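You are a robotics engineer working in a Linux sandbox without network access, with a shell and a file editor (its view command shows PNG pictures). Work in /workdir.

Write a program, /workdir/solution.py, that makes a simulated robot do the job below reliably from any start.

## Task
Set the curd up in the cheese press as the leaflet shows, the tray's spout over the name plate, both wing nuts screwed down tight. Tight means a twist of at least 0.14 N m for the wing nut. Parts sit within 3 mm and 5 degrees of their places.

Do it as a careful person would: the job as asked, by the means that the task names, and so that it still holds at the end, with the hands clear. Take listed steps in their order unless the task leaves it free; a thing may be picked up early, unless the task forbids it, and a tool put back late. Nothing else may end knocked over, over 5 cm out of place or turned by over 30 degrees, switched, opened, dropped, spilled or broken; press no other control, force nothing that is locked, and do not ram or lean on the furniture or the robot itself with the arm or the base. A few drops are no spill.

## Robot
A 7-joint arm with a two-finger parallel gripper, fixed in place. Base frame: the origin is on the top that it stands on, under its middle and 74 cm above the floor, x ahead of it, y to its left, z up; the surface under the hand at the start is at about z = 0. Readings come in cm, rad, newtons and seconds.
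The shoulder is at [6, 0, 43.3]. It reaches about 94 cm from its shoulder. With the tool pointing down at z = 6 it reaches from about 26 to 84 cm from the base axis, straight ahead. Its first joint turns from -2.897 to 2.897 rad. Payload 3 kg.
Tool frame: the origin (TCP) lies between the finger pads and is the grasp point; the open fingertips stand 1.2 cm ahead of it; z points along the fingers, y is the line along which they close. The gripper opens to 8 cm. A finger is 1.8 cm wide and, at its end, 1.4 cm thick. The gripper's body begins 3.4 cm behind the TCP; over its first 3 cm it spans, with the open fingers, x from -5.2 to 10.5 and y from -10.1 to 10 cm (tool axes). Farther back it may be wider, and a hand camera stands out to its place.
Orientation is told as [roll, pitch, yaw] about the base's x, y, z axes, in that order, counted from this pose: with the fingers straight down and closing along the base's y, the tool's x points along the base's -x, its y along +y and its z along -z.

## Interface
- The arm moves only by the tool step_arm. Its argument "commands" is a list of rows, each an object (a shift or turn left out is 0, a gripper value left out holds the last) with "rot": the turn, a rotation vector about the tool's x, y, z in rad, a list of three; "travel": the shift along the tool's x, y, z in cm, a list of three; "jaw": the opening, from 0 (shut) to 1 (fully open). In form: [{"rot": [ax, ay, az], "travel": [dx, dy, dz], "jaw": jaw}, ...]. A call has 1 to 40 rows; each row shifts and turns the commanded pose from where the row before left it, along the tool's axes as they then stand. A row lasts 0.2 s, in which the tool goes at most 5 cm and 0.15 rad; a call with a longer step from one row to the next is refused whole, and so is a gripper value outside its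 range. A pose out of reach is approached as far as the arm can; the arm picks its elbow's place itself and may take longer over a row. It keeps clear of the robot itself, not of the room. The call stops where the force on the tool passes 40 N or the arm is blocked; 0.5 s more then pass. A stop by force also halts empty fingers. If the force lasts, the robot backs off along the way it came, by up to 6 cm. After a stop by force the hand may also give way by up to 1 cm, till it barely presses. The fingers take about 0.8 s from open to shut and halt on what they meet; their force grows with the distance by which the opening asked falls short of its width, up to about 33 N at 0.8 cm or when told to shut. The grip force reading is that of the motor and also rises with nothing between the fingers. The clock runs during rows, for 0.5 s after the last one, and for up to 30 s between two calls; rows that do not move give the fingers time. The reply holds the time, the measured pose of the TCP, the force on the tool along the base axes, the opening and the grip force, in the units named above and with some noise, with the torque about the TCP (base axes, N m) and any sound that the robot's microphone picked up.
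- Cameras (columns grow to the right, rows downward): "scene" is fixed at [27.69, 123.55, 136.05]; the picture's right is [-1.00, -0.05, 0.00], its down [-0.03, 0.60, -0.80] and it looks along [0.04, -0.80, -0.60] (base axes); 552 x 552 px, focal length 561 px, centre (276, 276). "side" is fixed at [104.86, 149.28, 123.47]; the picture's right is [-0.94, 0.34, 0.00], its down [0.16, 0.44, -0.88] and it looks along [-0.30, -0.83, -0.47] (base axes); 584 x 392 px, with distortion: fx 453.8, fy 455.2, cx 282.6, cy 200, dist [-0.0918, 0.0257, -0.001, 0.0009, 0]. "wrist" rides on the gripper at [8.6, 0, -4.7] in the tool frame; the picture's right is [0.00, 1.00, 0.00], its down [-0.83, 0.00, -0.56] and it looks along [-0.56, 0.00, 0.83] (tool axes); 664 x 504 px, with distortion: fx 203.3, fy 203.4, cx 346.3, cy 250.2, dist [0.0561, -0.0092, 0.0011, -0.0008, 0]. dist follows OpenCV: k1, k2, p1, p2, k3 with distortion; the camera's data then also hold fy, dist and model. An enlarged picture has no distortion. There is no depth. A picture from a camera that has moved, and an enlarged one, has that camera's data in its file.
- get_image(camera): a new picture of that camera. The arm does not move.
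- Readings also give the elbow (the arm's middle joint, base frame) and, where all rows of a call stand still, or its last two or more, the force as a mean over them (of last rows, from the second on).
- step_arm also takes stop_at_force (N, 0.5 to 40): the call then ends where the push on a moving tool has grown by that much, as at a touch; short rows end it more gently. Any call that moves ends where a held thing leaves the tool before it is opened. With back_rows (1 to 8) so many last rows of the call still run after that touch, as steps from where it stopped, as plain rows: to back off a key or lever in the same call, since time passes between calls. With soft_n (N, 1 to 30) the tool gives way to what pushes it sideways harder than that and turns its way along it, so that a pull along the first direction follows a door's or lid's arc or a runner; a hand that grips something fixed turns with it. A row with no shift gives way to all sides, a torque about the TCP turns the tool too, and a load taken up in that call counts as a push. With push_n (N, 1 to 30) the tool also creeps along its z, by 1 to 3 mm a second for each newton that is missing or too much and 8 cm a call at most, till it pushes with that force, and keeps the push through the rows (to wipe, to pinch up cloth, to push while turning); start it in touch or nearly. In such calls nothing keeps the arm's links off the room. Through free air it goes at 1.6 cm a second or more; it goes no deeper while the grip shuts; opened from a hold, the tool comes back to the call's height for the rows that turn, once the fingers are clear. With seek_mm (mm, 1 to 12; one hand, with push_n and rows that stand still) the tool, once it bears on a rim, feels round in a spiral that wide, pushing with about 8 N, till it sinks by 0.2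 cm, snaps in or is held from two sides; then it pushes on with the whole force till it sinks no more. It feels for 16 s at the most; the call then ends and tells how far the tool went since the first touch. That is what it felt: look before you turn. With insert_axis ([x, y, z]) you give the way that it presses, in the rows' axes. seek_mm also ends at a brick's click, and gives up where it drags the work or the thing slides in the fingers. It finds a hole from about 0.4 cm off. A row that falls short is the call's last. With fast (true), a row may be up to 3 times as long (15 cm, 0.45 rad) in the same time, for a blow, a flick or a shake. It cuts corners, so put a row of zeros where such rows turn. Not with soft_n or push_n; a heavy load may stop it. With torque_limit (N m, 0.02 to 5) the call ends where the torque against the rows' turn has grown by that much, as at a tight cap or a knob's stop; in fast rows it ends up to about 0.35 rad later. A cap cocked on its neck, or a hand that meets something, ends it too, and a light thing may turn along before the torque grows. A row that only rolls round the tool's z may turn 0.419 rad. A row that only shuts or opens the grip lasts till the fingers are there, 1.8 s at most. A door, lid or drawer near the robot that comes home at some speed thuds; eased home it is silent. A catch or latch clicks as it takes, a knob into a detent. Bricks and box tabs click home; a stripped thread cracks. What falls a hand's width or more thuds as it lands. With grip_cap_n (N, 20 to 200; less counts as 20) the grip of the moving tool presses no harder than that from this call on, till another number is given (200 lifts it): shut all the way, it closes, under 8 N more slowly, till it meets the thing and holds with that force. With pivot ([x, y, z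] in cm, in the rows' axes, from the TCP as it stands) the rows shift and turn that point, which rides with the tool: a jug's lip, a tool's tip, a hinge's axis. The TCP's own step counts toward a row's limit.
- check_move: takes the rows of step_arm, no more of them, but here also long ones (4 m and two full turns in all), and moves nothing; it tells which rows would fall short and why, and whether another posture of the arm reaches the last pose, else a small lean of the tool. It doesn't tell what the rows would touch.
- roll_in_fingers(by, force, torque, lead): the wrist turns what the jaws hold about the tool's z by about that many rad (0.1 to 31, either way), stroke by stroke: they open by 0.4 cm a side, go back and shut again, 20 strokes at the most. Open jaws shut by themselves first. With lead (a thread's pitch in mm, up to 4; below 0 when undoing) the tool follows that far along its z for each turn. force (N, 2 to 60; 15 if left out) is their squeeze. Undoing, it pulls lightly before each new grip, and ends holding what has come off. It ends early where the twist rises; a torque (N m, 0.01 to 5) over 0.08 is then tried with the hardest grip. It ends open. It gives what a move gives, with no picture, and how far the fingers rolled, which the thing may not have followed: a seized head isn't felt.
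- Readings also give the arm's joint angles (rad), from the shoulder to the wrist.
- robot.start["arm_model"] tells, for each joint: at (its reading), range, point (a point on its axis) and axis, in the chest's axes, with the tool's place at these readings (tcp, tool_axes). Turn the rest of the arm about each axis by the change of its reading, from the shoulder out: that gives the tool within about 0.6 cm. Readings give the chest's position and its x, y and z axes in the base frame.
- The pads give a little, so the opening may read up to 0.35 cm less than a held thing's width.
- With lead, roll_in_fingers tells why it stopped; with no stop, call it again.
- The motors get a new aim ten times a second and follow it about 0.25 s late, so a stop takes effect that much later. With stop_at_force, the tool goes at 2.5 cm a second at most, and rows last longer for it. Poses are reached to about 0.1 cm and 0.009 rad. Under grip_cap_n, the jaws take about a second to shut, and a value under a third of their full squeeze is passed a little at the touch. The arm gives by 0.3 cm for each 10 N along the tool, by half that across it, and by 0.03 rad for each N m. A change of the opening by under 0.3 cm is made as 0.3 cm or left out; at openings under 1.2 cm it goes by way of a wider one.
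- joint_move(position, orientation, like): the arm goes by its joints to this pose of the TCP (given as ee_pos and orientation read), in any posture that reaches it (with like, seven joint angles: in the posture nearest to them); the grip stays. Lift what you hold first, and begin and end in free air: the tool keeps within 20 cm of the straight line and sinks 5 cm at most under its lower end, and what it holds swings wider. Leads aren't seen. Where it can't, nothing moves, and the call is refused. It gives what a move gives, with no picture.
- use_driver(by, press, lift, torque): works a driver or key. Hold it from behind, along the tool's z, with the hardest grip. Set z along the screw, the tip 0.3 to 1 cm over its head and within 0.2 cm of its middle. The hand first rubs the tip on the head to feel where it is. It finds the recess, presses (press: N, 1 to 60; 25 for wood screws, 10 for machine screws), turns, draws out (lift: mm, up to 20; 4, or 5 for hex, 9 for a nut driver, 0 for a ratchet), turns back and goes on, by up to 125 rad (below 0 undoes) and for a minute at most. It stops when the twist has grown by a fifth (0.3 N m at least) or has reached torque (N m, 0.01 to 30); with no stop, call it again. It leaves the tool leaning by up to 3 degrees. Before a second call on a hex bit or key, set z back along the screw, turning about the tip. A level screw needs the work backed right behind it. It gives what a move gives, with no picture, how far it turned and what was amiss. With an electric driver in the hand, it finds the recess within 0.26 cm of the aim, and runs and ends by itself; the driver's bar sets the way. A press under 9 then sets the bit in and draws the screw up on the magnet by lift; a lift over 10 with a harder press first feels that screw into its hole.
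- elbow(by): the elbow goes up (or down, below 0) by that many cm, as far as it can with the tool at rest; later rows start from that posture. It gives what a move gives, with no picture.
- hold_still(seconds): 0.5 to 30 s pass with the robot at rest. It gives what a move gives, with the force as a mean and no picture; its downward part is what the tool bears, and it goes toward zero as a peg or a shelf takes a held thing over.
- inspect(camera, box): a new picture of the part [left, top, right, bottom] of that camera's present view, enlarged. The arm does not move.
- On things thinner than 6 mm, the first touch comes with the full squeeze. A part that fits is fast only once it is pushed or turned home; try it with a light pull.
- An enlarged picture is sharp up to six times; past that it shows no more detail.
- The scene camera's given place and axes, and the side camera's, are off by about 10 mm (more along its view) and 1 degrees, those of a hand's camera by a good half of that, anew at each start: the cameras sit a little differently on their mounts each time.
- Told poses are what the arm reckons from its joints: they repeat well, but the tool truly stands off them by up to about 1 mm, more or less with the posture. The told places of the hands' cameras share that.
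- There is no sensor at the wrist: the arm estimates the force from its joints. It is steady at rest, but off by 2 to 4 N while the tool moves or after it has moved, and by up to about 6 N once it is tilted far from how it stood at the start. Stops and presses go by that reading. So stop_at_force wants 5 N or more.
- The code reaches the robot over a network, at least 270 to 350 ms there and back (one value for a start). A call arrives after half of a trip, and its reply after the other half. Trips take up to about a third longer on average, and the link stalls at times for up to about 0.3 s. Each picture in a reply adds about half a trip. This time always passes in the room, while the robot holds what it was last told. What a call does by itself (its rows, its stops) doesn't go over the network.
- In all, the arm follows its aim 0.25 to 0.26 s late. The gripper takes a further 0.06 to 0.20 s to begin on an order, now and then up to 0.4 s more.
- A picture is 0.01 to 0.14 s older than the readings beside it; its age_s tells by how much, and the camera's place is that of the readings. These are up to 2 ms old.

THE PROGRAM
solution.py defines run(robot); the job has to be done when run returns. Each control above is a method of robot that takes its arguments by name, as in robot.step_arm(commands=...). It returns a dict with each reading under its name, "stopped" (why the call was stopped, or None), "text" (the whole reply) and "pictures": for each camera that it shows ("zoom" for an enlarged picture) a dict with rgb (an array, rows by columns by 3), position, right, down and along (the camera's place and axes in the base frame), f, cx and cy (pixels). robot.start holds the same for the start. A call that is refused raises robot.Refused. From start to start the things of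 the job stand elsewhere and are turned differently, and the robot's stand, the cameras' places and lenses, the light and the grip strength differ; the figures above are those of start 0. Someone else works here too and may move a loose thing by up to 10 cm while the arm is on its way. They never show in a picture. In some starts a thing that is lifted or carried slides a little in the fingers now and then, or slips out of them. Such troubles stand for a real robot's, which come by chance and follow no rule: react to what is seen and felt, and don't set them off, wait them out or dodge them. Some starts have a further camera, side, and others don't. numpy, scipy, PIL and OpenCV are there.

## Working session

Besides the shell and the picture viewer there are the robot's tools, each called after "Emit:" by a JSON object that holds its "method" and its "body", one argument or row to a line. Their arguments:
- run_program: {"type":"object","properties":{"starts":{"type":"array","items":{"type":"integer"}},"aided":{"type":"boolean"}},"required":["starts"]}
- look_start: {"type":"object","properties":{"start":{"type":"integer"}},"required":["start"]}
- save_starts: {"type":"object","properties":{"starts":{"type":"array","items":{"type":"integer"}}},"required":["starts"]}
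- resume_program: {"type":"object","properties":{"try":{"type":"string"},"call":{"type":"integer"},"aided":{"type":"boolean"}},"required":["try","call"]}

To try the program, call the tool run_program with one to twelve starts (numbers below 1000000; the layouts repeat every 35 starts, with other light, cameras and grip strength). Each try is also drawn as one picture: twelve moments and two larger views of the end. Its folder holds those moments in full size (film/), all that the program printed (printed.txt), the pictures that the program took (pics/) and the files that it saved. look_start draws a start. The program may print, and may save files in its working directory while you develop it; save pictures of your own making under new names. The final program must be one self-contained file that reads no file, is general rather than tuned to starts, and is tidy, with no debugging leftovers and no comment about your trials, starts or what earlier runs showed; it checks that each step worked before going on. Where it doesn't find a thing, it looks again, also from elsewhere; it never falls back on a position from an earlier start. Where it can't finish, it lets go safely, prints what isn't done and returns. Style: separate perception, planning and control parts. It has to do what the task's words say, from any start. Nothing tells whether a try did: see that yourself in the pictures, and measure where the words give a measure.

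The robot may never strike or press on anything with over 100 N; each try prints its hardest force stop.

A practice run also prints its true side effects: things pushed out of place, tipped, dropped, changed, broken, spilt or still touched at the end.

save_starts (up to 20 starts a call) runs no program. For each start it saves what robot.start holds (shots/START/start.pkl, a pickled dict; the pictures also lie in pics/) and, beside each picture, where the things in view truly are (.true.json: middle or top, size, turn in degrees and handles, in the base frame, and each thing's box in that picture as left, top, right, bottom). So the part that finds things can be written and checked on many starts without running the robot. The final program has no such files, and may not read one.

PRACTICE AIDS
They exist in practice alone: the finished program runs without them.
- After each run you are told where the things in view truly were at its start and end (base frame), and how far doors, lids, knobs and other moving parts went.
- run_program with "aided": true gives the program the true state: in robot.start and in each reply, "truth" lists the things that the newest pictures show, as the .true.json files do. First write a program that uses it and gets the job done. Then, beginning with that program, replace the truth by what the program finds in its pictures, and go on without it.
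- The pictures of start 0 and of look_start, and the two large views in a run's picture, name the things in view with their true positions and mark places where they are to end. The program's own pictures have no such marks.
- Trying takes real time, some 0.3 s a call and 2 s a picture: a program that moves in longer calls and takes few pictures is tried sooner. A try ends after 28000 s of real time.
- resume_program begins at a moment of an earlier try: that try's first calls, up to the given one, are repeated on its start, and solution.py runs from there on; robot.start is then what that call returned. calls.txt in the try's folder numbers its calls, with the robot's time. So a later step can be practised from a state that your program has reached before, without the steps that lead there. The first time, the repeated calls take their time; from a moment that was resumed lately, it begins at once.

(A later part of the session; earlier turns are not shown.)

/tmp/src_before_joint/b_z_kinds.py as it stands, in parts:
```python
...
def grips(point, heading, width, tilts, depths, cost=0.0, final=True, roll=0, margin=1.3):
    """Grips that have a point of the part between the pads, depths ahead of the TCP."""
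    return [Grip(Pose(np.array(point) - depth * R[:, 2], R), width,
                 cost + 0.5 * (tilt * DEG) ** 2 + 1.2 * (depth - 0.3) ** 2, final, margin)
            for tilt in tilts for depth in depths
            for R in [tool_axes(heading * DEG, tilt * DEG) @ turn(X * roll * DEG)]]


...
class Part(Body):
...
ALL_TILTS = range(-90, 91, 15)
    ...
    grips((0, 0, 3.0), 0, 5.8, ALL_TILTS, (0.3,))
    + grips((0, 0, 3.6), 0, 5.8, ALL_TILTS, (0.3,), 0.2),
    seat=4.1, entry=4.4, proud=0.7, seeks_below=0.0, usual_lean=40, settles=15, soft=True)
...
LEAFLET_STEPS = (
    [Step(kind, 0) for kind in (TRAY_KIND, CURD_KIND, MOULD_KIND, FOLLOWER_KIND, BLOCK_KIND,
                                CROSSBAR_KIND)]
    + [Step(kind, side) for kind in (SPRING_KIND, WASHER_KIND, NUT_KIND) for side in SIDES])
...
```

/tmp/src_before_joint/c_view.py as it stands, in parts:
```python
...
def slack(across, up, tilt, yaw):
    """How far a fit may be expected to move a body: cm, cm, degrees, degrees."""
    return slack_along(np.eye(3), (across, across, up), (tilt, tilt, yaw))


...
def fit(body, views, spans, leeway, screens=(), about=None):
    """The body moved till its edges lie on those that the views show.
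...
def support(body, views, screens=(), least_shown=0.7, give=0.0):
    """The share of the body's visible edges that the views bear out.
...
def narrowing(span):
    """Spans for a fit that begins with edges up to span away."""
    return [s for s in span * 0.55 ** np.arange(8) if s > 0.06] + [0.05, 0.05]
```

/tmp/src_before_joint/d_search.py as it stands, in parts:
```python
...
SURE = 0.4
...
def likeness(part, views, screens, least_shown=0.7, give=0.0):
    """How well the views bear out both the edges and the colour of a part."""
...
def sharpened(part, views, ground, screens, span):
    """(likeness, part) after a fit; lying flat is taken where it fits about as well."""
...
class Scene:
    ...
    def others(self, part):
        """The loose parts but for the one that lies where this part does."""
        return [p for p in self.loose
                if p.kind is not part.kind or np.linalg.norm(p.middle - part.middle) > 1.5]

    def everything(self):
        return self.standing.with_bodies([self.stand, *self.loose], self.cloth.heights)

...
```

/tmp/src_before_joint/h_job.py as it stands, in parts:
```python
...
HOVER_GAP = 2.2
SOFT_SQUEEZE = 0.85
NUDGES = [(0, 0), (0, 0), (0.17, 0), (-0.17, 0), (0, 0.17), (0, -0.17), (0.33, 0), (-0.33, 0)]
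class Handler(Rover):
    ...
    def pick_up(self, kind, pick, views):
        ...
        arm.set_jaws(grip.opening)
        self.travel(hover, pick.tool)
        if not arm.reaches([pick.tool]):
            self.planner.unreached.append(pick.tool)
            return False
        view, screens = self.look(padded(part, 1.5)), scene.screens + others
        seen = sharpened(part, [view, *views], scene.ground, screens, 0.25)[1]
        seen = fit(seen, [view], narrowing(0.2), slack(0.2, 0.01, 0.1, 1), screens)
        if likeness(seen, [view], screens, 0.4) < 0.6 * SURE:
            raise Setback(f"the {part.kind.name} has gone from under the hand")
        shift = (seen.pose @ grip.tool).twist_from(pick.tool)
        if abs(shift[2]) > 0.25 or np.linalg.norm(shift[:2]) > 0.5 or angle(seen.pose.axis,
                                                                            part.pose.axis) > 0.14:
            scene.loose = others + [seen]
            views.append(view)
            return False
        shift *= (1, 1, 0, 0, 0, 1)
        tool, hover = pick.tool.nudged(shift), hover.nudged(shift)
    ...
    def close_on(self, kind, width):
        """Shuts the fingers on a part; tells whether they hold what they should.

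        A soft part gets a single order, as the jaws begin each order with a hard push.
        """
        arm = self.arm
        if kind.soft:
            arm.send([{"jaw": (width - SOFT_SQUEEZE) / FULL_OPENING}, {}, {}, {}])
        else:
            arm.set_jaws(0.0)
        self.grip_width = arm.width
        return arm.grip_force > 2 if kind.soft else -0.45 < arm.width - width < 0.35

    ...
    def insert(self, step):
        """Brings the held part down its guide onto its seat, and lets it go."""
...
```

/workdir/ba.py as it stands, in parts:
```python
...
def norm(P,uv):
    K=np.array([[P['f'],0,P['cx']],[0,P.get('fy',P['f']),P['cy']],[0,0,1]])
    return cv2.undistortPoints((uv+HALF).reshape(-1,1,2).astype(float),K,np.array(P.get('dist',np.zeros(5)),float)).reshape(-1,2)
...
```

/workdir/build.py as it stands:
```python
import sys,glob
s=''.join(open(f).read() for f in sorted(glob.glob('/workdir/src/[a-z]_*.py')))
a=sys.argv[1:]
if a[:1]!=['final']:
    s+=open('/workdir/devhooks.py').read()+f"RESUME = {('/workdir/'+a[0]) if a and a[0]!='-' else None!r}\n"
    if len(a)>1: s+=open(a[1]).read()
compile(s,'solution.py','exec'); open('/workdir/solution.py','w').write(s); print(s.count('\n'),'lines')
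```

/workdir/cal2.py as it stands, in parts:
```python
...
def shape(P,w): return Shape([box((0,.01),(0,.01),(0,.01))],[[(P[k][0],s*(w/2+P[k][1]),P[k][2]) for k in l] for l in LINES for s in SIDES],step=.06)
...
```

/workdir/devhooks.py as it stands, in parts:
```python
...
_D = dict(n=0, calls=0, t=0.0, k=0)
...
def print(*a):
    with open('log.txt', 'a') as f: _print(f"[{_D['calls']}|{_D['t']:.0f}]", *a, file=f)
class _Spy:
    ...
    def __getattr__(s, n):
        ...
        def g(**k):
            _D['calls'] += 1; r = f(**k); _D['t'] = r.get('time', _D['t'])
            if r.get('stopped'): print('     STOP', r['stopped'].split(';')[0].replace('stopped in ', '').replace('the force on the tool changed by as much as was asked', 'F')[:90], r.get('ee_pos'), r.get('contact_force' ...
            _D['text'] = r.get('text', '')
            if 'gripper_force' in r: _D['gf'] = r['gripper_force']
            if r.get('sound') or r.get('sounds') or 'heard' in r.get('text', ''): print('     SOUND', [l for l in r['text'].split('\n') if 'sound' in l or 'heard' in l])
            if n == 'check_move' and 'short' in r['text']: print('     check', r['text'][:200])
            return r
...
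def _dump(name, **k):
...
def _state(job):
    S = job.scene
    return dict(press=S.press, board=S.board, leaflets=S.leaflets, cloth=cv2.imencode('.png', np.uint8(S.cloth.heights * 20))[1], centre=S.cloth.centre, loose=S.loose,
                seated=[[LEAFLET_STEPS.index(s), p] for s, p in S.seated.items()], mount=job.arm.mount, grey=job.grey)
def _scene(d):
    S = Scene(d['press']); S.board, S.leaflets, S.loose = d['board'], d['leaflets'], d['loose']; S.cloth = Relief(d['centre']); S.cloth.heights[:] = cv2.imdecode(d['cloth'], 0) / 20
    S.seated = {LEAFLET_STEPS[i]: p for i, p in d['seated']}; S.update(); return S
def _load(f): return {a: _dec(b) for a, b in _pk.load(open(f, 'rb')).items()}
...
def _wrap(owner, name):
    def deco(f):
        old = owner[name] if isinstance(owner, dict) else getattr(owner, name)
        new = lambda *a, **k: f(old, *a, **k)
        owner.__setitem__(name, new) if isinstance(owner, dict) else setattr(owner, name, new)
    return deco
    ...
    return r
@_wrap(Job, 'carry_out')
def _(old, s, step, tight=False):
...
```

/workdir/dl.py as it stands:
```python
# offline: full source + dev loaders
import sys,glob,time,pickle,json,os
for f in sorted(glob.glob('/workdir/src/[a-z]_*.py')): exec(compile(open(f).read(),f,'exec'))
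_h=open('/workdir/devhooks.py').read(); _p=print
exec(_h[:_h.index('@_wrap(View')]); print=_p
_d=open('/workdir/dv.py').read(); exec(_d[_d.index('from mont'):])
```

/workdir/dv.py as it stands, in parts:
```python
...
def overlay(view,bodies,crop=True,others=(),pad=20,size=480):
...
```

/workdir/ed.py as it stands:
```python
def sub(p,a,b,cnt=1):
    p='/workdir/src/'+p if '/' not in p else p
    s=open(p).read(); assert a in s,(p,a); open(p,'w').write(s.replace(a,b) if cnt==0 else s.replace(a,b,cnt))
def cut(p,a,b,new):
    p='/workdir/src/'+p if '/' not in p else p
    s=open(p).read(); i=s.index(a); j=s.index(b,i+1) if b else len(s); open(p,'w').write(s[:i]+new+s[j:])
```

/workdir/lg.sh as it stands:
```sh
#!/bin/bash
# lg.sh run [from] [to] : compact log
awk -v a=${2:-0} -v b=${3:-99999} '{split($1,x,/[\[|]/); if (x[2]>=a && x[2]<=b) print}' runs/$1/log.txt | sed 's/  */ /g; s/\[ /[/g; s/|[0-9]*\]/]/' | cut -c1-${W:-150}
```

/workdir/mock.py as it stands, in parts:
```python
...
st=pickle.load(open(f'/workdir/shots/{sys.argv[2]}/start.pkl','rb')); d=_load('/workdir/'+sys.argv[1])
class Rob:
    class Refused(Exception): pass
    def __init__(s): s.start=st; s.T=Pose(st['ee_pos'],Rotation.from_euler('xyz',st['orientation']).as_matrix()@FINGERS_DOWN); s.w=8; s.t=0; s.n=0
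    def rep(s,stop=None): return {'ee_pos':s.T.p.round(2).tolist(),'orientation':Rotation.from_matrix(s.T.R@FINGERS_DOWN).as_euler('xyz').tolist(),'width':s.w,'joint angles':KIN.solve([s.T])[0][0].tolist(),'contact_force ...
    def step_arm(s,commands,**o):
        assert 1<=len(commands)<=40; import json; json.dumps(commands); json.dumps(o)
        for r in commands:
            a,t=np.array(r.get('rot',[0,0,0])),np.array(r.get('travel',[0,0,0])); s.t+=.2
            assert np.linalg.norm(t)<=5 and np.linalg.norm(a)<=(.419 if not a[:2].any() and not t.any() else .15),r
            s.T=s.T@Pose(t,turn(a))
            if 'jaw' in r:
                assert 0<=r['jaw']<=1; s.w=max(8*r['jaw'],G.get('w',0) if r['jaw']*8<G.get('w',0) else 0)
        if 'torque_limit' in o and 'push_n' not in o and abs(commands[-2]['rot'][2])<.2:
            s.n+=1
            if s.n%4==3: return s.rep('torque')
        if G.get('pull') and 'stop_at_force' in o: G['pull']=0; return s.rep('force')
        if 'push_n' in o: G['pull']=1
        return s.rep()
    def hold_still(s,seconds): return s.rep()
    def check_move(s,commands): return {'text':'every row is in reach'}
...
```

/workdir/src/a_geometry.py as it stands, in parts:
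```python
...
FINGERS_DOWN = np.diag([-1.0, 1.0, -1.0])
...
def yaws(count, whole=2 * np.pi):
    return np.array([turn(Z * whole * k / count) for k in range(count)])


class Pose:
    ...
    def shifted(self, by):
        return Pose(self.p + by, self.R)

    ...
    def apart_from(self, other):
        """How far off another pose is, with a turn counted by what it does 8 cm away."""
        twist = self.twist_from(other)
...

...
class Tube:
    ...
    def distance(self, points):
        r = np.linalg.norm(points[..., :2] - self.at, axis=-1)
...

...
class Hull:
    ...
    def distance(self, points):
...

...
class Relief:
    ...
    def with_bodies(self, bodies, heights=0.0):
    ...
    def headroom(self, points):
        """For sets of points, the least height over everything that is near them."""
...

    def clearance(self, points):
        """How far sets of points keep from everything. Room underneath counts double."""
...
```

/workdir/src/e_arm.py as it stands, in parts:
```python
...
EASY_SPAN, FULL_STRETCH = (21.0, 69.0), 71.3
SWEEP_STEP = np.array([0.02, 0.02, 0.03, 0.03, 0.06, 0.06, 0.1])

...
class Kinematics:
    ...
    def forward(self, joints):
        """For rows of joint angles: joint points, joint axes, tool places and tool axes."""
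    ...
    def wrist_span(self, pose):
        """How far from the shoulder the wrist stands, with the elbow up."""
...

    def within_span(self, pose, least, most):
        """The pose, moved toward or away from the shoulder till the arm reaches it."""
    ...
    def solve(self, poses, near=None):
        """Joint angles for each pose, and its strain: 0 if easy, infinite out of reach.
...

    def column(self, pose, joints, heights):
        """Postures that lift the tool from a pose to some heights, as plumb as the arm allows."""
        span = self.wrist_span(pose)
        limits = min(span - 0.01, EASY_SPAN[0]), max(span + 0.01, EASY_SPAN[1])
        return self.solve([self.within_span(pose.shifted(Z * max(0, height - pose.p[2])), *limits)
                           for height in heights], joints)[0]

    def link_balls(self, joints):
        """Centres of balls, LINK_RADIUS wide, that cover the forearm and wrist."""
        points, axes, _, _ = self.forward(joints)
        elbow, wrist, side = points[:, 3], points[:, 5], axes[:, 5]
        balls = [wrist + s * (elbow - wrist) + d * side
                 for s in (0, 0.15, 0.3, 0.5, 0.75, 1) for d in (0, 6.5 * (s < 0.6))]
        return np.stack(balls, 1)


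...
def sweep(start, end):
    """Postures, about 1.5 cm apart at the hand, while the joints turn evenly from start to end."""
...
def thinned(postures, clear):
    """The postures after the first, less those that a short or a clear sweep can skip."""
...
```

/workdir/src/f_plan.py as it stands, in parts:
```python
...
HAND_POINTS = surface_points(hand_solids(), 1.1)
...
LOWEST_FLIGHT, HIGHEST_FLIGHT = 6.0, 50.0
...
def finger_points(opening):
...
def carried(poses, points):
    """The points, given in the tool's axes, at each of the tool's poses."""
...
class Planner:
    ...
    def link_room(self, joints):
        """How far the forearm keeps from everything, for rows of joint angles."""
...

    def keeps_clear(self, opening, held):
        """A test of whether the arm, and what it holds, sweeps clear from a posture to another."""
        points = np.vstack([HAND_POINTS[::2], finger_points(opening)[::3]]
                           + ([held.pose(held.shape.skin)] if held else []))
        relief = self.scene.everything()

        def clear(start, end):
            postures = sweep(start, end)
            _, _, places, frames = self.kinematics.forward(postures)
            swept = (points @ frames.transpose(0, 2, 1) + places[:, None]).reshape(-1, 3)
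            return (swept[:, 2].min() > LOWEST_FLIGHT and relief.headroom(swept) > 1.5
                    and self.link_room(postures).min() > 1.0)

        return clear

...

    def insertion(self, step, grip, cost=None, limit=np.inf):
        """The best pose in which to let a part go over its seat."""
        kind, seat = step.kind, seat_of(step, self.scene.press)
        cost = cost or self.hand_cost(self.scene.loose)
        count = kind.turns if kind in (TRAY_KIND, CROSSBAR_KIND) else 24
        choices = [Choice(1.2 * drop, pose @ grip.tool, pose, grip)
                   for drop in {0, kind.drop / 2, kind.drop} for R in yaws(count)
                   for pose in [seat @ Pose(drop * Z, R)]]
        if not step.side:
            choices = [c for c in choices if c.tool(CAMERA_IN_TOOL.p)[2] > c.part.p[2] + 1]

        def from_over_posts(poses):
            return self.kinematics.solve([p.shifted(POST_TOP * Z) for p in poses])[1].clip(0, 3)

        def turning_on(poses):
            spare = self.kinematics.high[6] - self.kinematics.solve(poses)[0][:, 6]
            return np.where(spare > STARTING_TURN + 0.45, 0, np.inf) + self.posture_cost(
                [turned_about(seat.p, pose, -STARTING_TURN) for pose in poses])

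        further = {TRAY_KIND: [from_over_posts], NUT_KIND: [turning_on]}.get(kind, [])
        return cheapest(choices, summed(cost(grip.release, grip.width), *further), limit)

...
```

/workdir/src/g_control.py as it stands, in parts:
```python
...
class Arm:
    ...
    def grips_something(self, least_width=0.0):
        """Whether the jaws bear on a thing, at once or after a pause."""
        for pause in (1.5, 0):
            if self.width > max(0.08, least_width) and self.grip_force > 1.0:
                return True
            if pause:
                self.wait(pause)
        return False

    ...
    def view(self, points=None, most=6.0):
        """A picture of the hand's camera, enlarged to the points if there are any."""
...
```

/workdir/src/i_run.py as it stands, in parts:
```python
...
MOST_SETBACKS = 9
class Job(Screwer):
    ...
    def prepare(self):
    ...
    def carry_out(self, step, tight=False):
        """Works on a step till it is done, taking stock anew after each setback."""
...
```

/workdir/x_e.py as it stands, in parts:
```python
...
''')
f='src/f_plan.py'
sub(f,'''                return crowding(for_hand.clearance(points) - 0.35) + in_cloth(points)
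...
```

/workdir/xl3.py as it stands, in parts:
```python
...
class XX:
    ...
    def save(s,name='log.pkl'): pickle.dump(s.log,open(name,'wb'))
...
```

```bash
cd /workdir && cat > /tmp/e.py <<'EOF'
import sys; sys.path.insert(0,'/workdir')
from ed import *
cut('e_arm.py','    def column(','    def link_balls','''    def lifted(self, pose, rises, aside):
        """The pose raised by some amounts, stepping aside at first and as the arm's span asks."""
        span = self.wrist_span(pose)
        limits = min(span - 0.01, EASY_SPAN[0]), max(span + 0.01, EASY_SPAN[1])
        return [self.within_span(pose.shifted(rise * Z + min(rise / LEVEL, 1) * aside), *limits)
                for rise in rises]

''')
sub('e_arm.py','SWEEP_STEP =','LEVEL = 2.5\nSWEEP_STEP =')
cut('f_plan.py','    def keeps_clear(','    def insertion(','''    def column(self, pose, joints, heights, points):
        """Postures that lift the hand's points to some heights; not plumb where that is cramped."""
        scene, kinematics = self.scene, self.kinematics
        relief = scene.standing.with_bodies(scene.loose)

        def merit(aside):
            passed = carried(kinematics.lifted(pose, np.r_[1, 2:20:1.8], aside), points)
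            return min(relief.clearance(passed).min(), scene.stand.distance(passed).min(),
                       0.7) - 0.04 * np.linalg.norm(aside)

        aside = np.zeros(3)
        if merit(aside) < 0.5:
            aside = max([aside] + [far * R[0] for far in (1, 2, 4) for R in yaws(8)], key=merit)
        rises = np.maximum(heights - pose.p[2], 0)
        return kinematics.solve(kinematics.lifted(pose, rises, aside), joints)[0]

    def route(self, start, end, opening, held=None):
        """Postures by which the hand rises, crosses as low as it clears all, and sinks again.

        Each end of the way is given as (the tool's pose, the posture).
        """
        points = np.vstack([HAND_POINTS[::2], finger_points(opening)[::3]]
                           + ([held.pose(held.shape.skin)] if held else []))
        relief = self.scene.everything()

        def clear(*ends):
            postures = sweep(*ends)
            _, _, places, frames = self.kinematics.forward(postures)
            passed = (points @ frames.transpose(0, 2, 1) + places[:, None]).reshape(-1, 3)
            return (passed[:, 2].min() > LOWEST_FLIGHT and relief.headroom(passed) > 1.5
                    and self.link_room(postures).min() > 1.0)

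        if clear(start[1], end[1]):
            return [end[1]]
        lowest = min(start[0].p[2], end[0].p[2])
        heights = np.arange(lowest, max(lowest + 5, HIGHEST_FLIGHT), LEVEL)
        up, down = self.column(*start, heights, points), self.column(*end, heights, points)
        top = next((k for k in range(len(heights)) if clear(up[k], down[k])), len(heights) - 1)
        return [*thinned(up[:top + 1], clear), down[top], *thinned(down[top::-1], clear)]

''')
EOF
python3 /tmp/e.py; export OMP_NUM_THREADS=1; python3 -c "exec(open('/tmp/t19b.py').read())" 1 24 14 26 > /tmp/o1.txt 2>&1 & python3 -c "exec(open('/tmp/t19b.py').read())" 1 21 3 28 > /tmp/o2.txt 2>&1; wait; cat /tmp/o1.txt /tmp/o2.txt
```

```text
croS from [14.79 27.32  6.5 ] [ 0.09 -0.11 -0.99] to [29.   31.5  21.95] [ 0.  0. -1.]
    [14.79 31.32  9.  ] [ 1.64  0.41 -0.26  2.81 -0.01  0.02 -2.4 ] 1.5 -0.2 [ 8.95 20.99  6.65]
    [14.79 31.32 11.5 ] [ 1.72  0.31 -0.34  2.84 -0.02  0.1  -2.4 ] 1.5 2.8 [ 8.04 24.55 10.21]
    [29.   31.5  21.95] [ 0.92 -0.01  0.02  2.76  0.    0.39 -0.63] 1.5 2.8 [ 8.04 24.55 10.21]
    [29.   31.5  21.95] [ 0.92 -0.01  0.02  2.76  0.    0.39 -0.63] 1.5 11.7 [26.4  32.15 20.75]
24  croS[ 1.5 -0.2  9. ] winH[1.5 0.6 9. ] winS[1.5 0.6 9. ]
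croA from [15.23 25.9   6.78] [ 0.14 -0.48 -0.87] to [33.6  46.89  7.48] [-0.37 -0.21 -0.91]
    [16.23 25.9  11.78] [ 1.26  0.29  0.01  2.74 -0.49  0.63 -0.1 ] 1.5 0.4 [15.08 22.08  6.55]
    [16.23 25.9  16.78] [ 1.24  0.1   0.06  2.78 -0.4   0.76 -0.19] 1.5 1.4 [15.87 22.81 11.36]
    [33.6  46.89 16.78] [ 0.99  0.59 -0.01  1.9   0.22  1.05  0.31] 1.5 3.6 [15.81 25.14 13.62]
    [33.6  46.89  9.28] [0.99 0.76 0.   1.86 0.24 0.94 0.29] 1.5 15.1 [18.56 36.81  7.52]
    [33.6  46.89  7.48] [0.99 0.8  0.   1.84 0.24 0.91 0.28] 1.5 15.1 [18.56 36.81  7.52]
14  croA[1.5 0.4 9. ] croS[1.5 7.7 9. ]miss0.2
26  winH[0.5 9.  9. ] winA[0.5 9.  9. ]
pieces,dur,cpu mean [2.55 5.29 0.08] max [ 6.   17.46  0.16]
winH from [12.83 45.98 14.48] [ 0.  0. -1.] to [15.22 45.5   6.75] [-0.  0. -1.]
    [12.83 45.98 14.48] [ 1.42  0.37  0.    2.49  0.    0.28 -1.52] 1.5 13.8 [13.04 35.53 23.21]
    [15.22 45.5   9.25] [ 1.37  0.53  0.    2.45 -0.    0.17 -0.2 ] 1.5 13.2 [14.84 34.91 16.32]
    [15.22 45.5   6.75] [ 1.37  0.61  0.    2.41 -0.    0.12 -0.2 ] 0.2 13.2 [13.97 34.91 13.44]
winS from [15.22 45.5   6.75] [-0.  0. -1.] to [29.   50.   22.05] [ 0.  0. -1.]
    [15.22 45.5  11.75] [ 1.37  0.45  0.    2.47 -0.    0.22 -0.2 ] 0.2 13.2 [13.97 34.91 18.44]
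    [15.22 45.5  19.25] [ 1.37  0.23  0.    2.52 -0.    0.4  -0.2 ] 1.5 13.2 [13.97 34.91 18.44]
    [29.   50.   22.05] [ 1.14  0.34  0.    2.22 -0.    0.58 -0.43] 1.5 14.4 [13.97 35.96 24.38]
    [29.   50.   22.05] [ 1.14  0.34  0.    2.22 -0.    0.58 -0.43] 1.5 18.2 [30.25 39.76 28.22]
21  winH[0.2 9.  9. ] winS[0.2 9.  9. ]
winA from [17.55 21.55  6.72] [-0.49 -0.12 -0.87] to [12.19 69.37  5.78] [-0.49 -0.12 -0.87]
    [19.55 21.55 10.78] [ 1.02  0.3  -0.08  2.79  0.68  0.58  0.03] 1.5 0.3 [14.98 21.53  6.2 ]
    [19.55 21.55 23.28] [ 1.01 -0.22 -0.17  2.89  0.31  0.93  0.36] 1.5 2.2 [16.91 22.23  9.91]
    [12.19 69.37 23.28] [ 1.37  0.83 -0.01  1.33  0.5   1.27  0.9 ] 1.5 11.4 [22.07 11.67 27.17]
    [12.19 69.37  8.28] [1.37 1.12 0.01 1.21 0.52 1.11 0.83] 1.5 37.8 [14.72 59.49 27.17]
    [12.19 69.37  5.78] [1.37 1.18 0.01 1.16 0.52 1.1  0.82] 1.5 37.8 [14.72 59.49  9.67]
3  winA[1.5 0.3 7.2]
28  winH[1.5 0.6 9. ] winS[1.5 0.6 9. ]
pieces,dur,cpu mean [2.47 4.89 0.09] max [ 5.   13.29  0.17]
```

```bash
cd /workdir && cat > /tmp/e.py <<'EOF'
import sys; sys.path.insert(0,'/workdir')
from ed import *
f='/workdir/mock.py'
sub(f,"s.w=8; s.t=0; s.n=0","s.w=8; s.t=0; s.n=0; s.q=np.array(st['joint angles'])")
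sub(f,"'joint angles':KIN.solve([s.T])[0][0].tolist()","'joint angles':s.q.tolist()")
sub(f,"        if 'torque_limit' in o and","        s.q=KIN.solve([s.T],s.q)[0][0]\n        if 'torque_limit' in o and")
sub(f,"    def hold_still","""    def joint_move(s,position,orientation,like):
        s.T=Pose(position,Rotation.from_euler('xyz',orientation).as_matrix()@FINGERS_DOWN); s.t+=1.1+np.abs(s.q-like).max()/.75; s.q=np.array(like); return s.rep()
    def hold_still""")
f='/workdir/devhooks.py'
sub(f,"_D['calls'] += 1; r = f(**k); _D['t']","""_D['calls'] += 1
            try: r = f(**k)
            except s.Refused as e: print('     REFUSED', n, str(e)[:160], np.round(k.get('position', 0), 1)); raise
            if n == 'joint_move' and np.abs(np.array(r['joint angles']) - k['like']).max() > .35: print('     UNLIKE', np.array(k['like']), np.array(r['joint angles']), r['ee_pos'])
            _D['t']""")
sub(f,"@_wrap(Job, 'carry_out')","""@_wrap(Planner, 'route')
def _(old, s, a, b, *k):
    if _D.get('goal') is b: print('   REROUTE at', a[0].p, a[1], 'to', b[0].p, b[1], 'miss', round(a[0].apart_from(b[0]), 1))
    _D['goal'] = b; return old(s, a, b, *k)
@_wrap(Handler, 'pick_up')
def _(old, s, kind, pick, views):
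    try: return old(s, kind, pick, views)
    except Setback:
        _dump(f"pick_{_D['calls']}.pkl", view=_D['views'][-1], views=list(views), part=Part(kind, pick.part), **_state(s)); raise
@_wrap(Job, 'carry_out')""")
EOF
python3 /tmp/e.py; python3 build.py && OMP_NUM_THREADS=1 python3 mock.py runs/010_start6/survey_41.pkl 6; grep -v "hand\|seat shift" /tmp/mock/log.txt | cut -c1-150 | tail -22; W=200 ./lg.sh 031_start63 195 260; ls runs/031_start63/*.pkl | tr '\n' ' ' | sed 's/runs.031_start63.//g'
```

```text
2953 lines
[468|548]  exam wing nut at [30.03  9.67  2.38] axis [ 0.   -0.1   0.99] [0.8, 0.8]
[468|548]   plan seat=True 1.2+0.2 tilt 6>0 lean 0 grip [0.   0.   1.55] w 1.6 cpu 0
[485|566]   lower True [-0.01 -0.01 -0.08] drop 0.0 F [0 0 0]
[487|569]      STOP force [34.14, 33.05, 20.18] [0, 0, 0]
[487|569]   thread True 0.6 [0 0 0] [0. 0. 0.]
[496|577]   nut 1 z 18.63 d [0. 0. 0.] dyaw -0 sup 0.80 q [ 1.44  0.16 -0.53  2.62  0.23  0.39  2.2 ]
[517|602]   nut 1 z 18.34 d [0. 0. 0.] dyaw 0 sup 0.80 q [ 2.45  1.46 -1.49  2.49  1.57  1.43  2.2 ]
[538|627]   nut 1 z 18.03 d [0. 0. 0.] dyaw 0 sup 0.80 q [ 2.45  1.46 -1.48  2.49  1.57  1.43  2.2 ]
[560|653]   nut 1 z 17.72 d [-0.  0.  0.] dyaw 0 sup 0.80 q [ 2.44  1.44 -1.47  2.49  1.57  1.41  2.2 ]
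[567|659]   nut 1 z 17.65 d [-0.  0.  0.] dyaw 0 sup 0.80 q [ 2.44  1.44 -1.47  2.49  1.57  1.41  2.2 ]
[569|660] STEP wing nut 1 tight cpu 30
[579|673]   nut 1 z 17.65 d [-0.  0.  0.] dyaw 0 sup 0.80 q [ 1.61  0.22 -0.67  2.61  0.39  0.38  2.2 ]
[585|691]      STOP torque [34.14, 33.05, 19.51] [0, 0, 0]
[586|691]    stroke 1 z 17.56 True left 105 T/w/gf 0.0/5.2/0 0.8999999999999999/1.95/15
[590|695]   nut 1 z 17.56 d [-0.  0.  0.] dyaw -0 sup 0.80 q [ 2.44  1.41 -1.46  2.49  1.56  1.38  2.2 ]
[592|696] STEP wing nut -1 tight cpu 31
[603|710]   nut -1 z 17.65 d [ 0. -0.  0.] dyaw 0 sup 0.80 q [ 1.94  0.69 -0.89  2.08  0.81  0.75  2.2 ]
[610|732]      STOP torque [34.0, 50.05, 19.5] [0, 0, 0]
[611|733]    stroke -1 z 17.53 True left 0 T/w/gf 0.0/5.2/0 0.8999999999999999/1.95/15
[615|736]   nut -1 z 17.53 d [ 0. -0.  0.] dyaw 0 sup 0.80 q [ 2.3   1.51 -1.47  2.02  1.56  1.46  2.2 ]
[617|737] The press is set up, and both wing nuts are tight.
[620|738] END cpu 31
[202] seat check follower: 0.87 off [0.01 0.02 -0.04] tilt 0.1 ok
[202] STEP block 0 cpu 37
[212] exam block at [30.36 17.15 1.86] axis [-0.14 0.99 -0.02] [0.79, 0.94]
[212] plan seat=True 0.7+0.8 tilt 31>60 lean 0 grip [0.26 0. 2.05] w 3.8 cpu 0
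[222] Setback with the block: the block has gone from under the hand
[231] press [33.99 36.45 -0. ] -89.85 0.63
[252] SURVEY ['blo[30. 17.]', 'cro[-3. -18.]', 'spr[19. 12.]', 'spr[5. 13.]', 'was[24. 1.]', 'was[17. 1.]', 'win[26. -4.]', 'win[26. -9.]']
check_113.pkl check_157.pkl check_202.pkl check_76.pkl exam_122.pkl exam_166.pkl exam_212.pkl exam_261.pkl exam_309.pkl exam_367.pkl exam_410.pkl exam_459.pkl exam_46.pkl exam_513.pkl exam_562.pkl exam_606.pkl exam_83.pkl hand_101.pkl hand_136.pkl hand_140.pkl hand_181.pkl hand_185.pkl hand_57.pkl hand_61.pkl hand_97.pkl seat_101.pkl seat_140.pkl seat_185.pkl seat_61.pkl start.pkl state_113.pkl state_157.pkl state_202.pkl state_39.pkl state_76.pkl survey_252.pkl survey_299.pkl survey_30.pkl survey_358.pkl survey_401.pkl survey_452.pkl survey_504.pkl survey_553.pkl survey_596.pkl 
```

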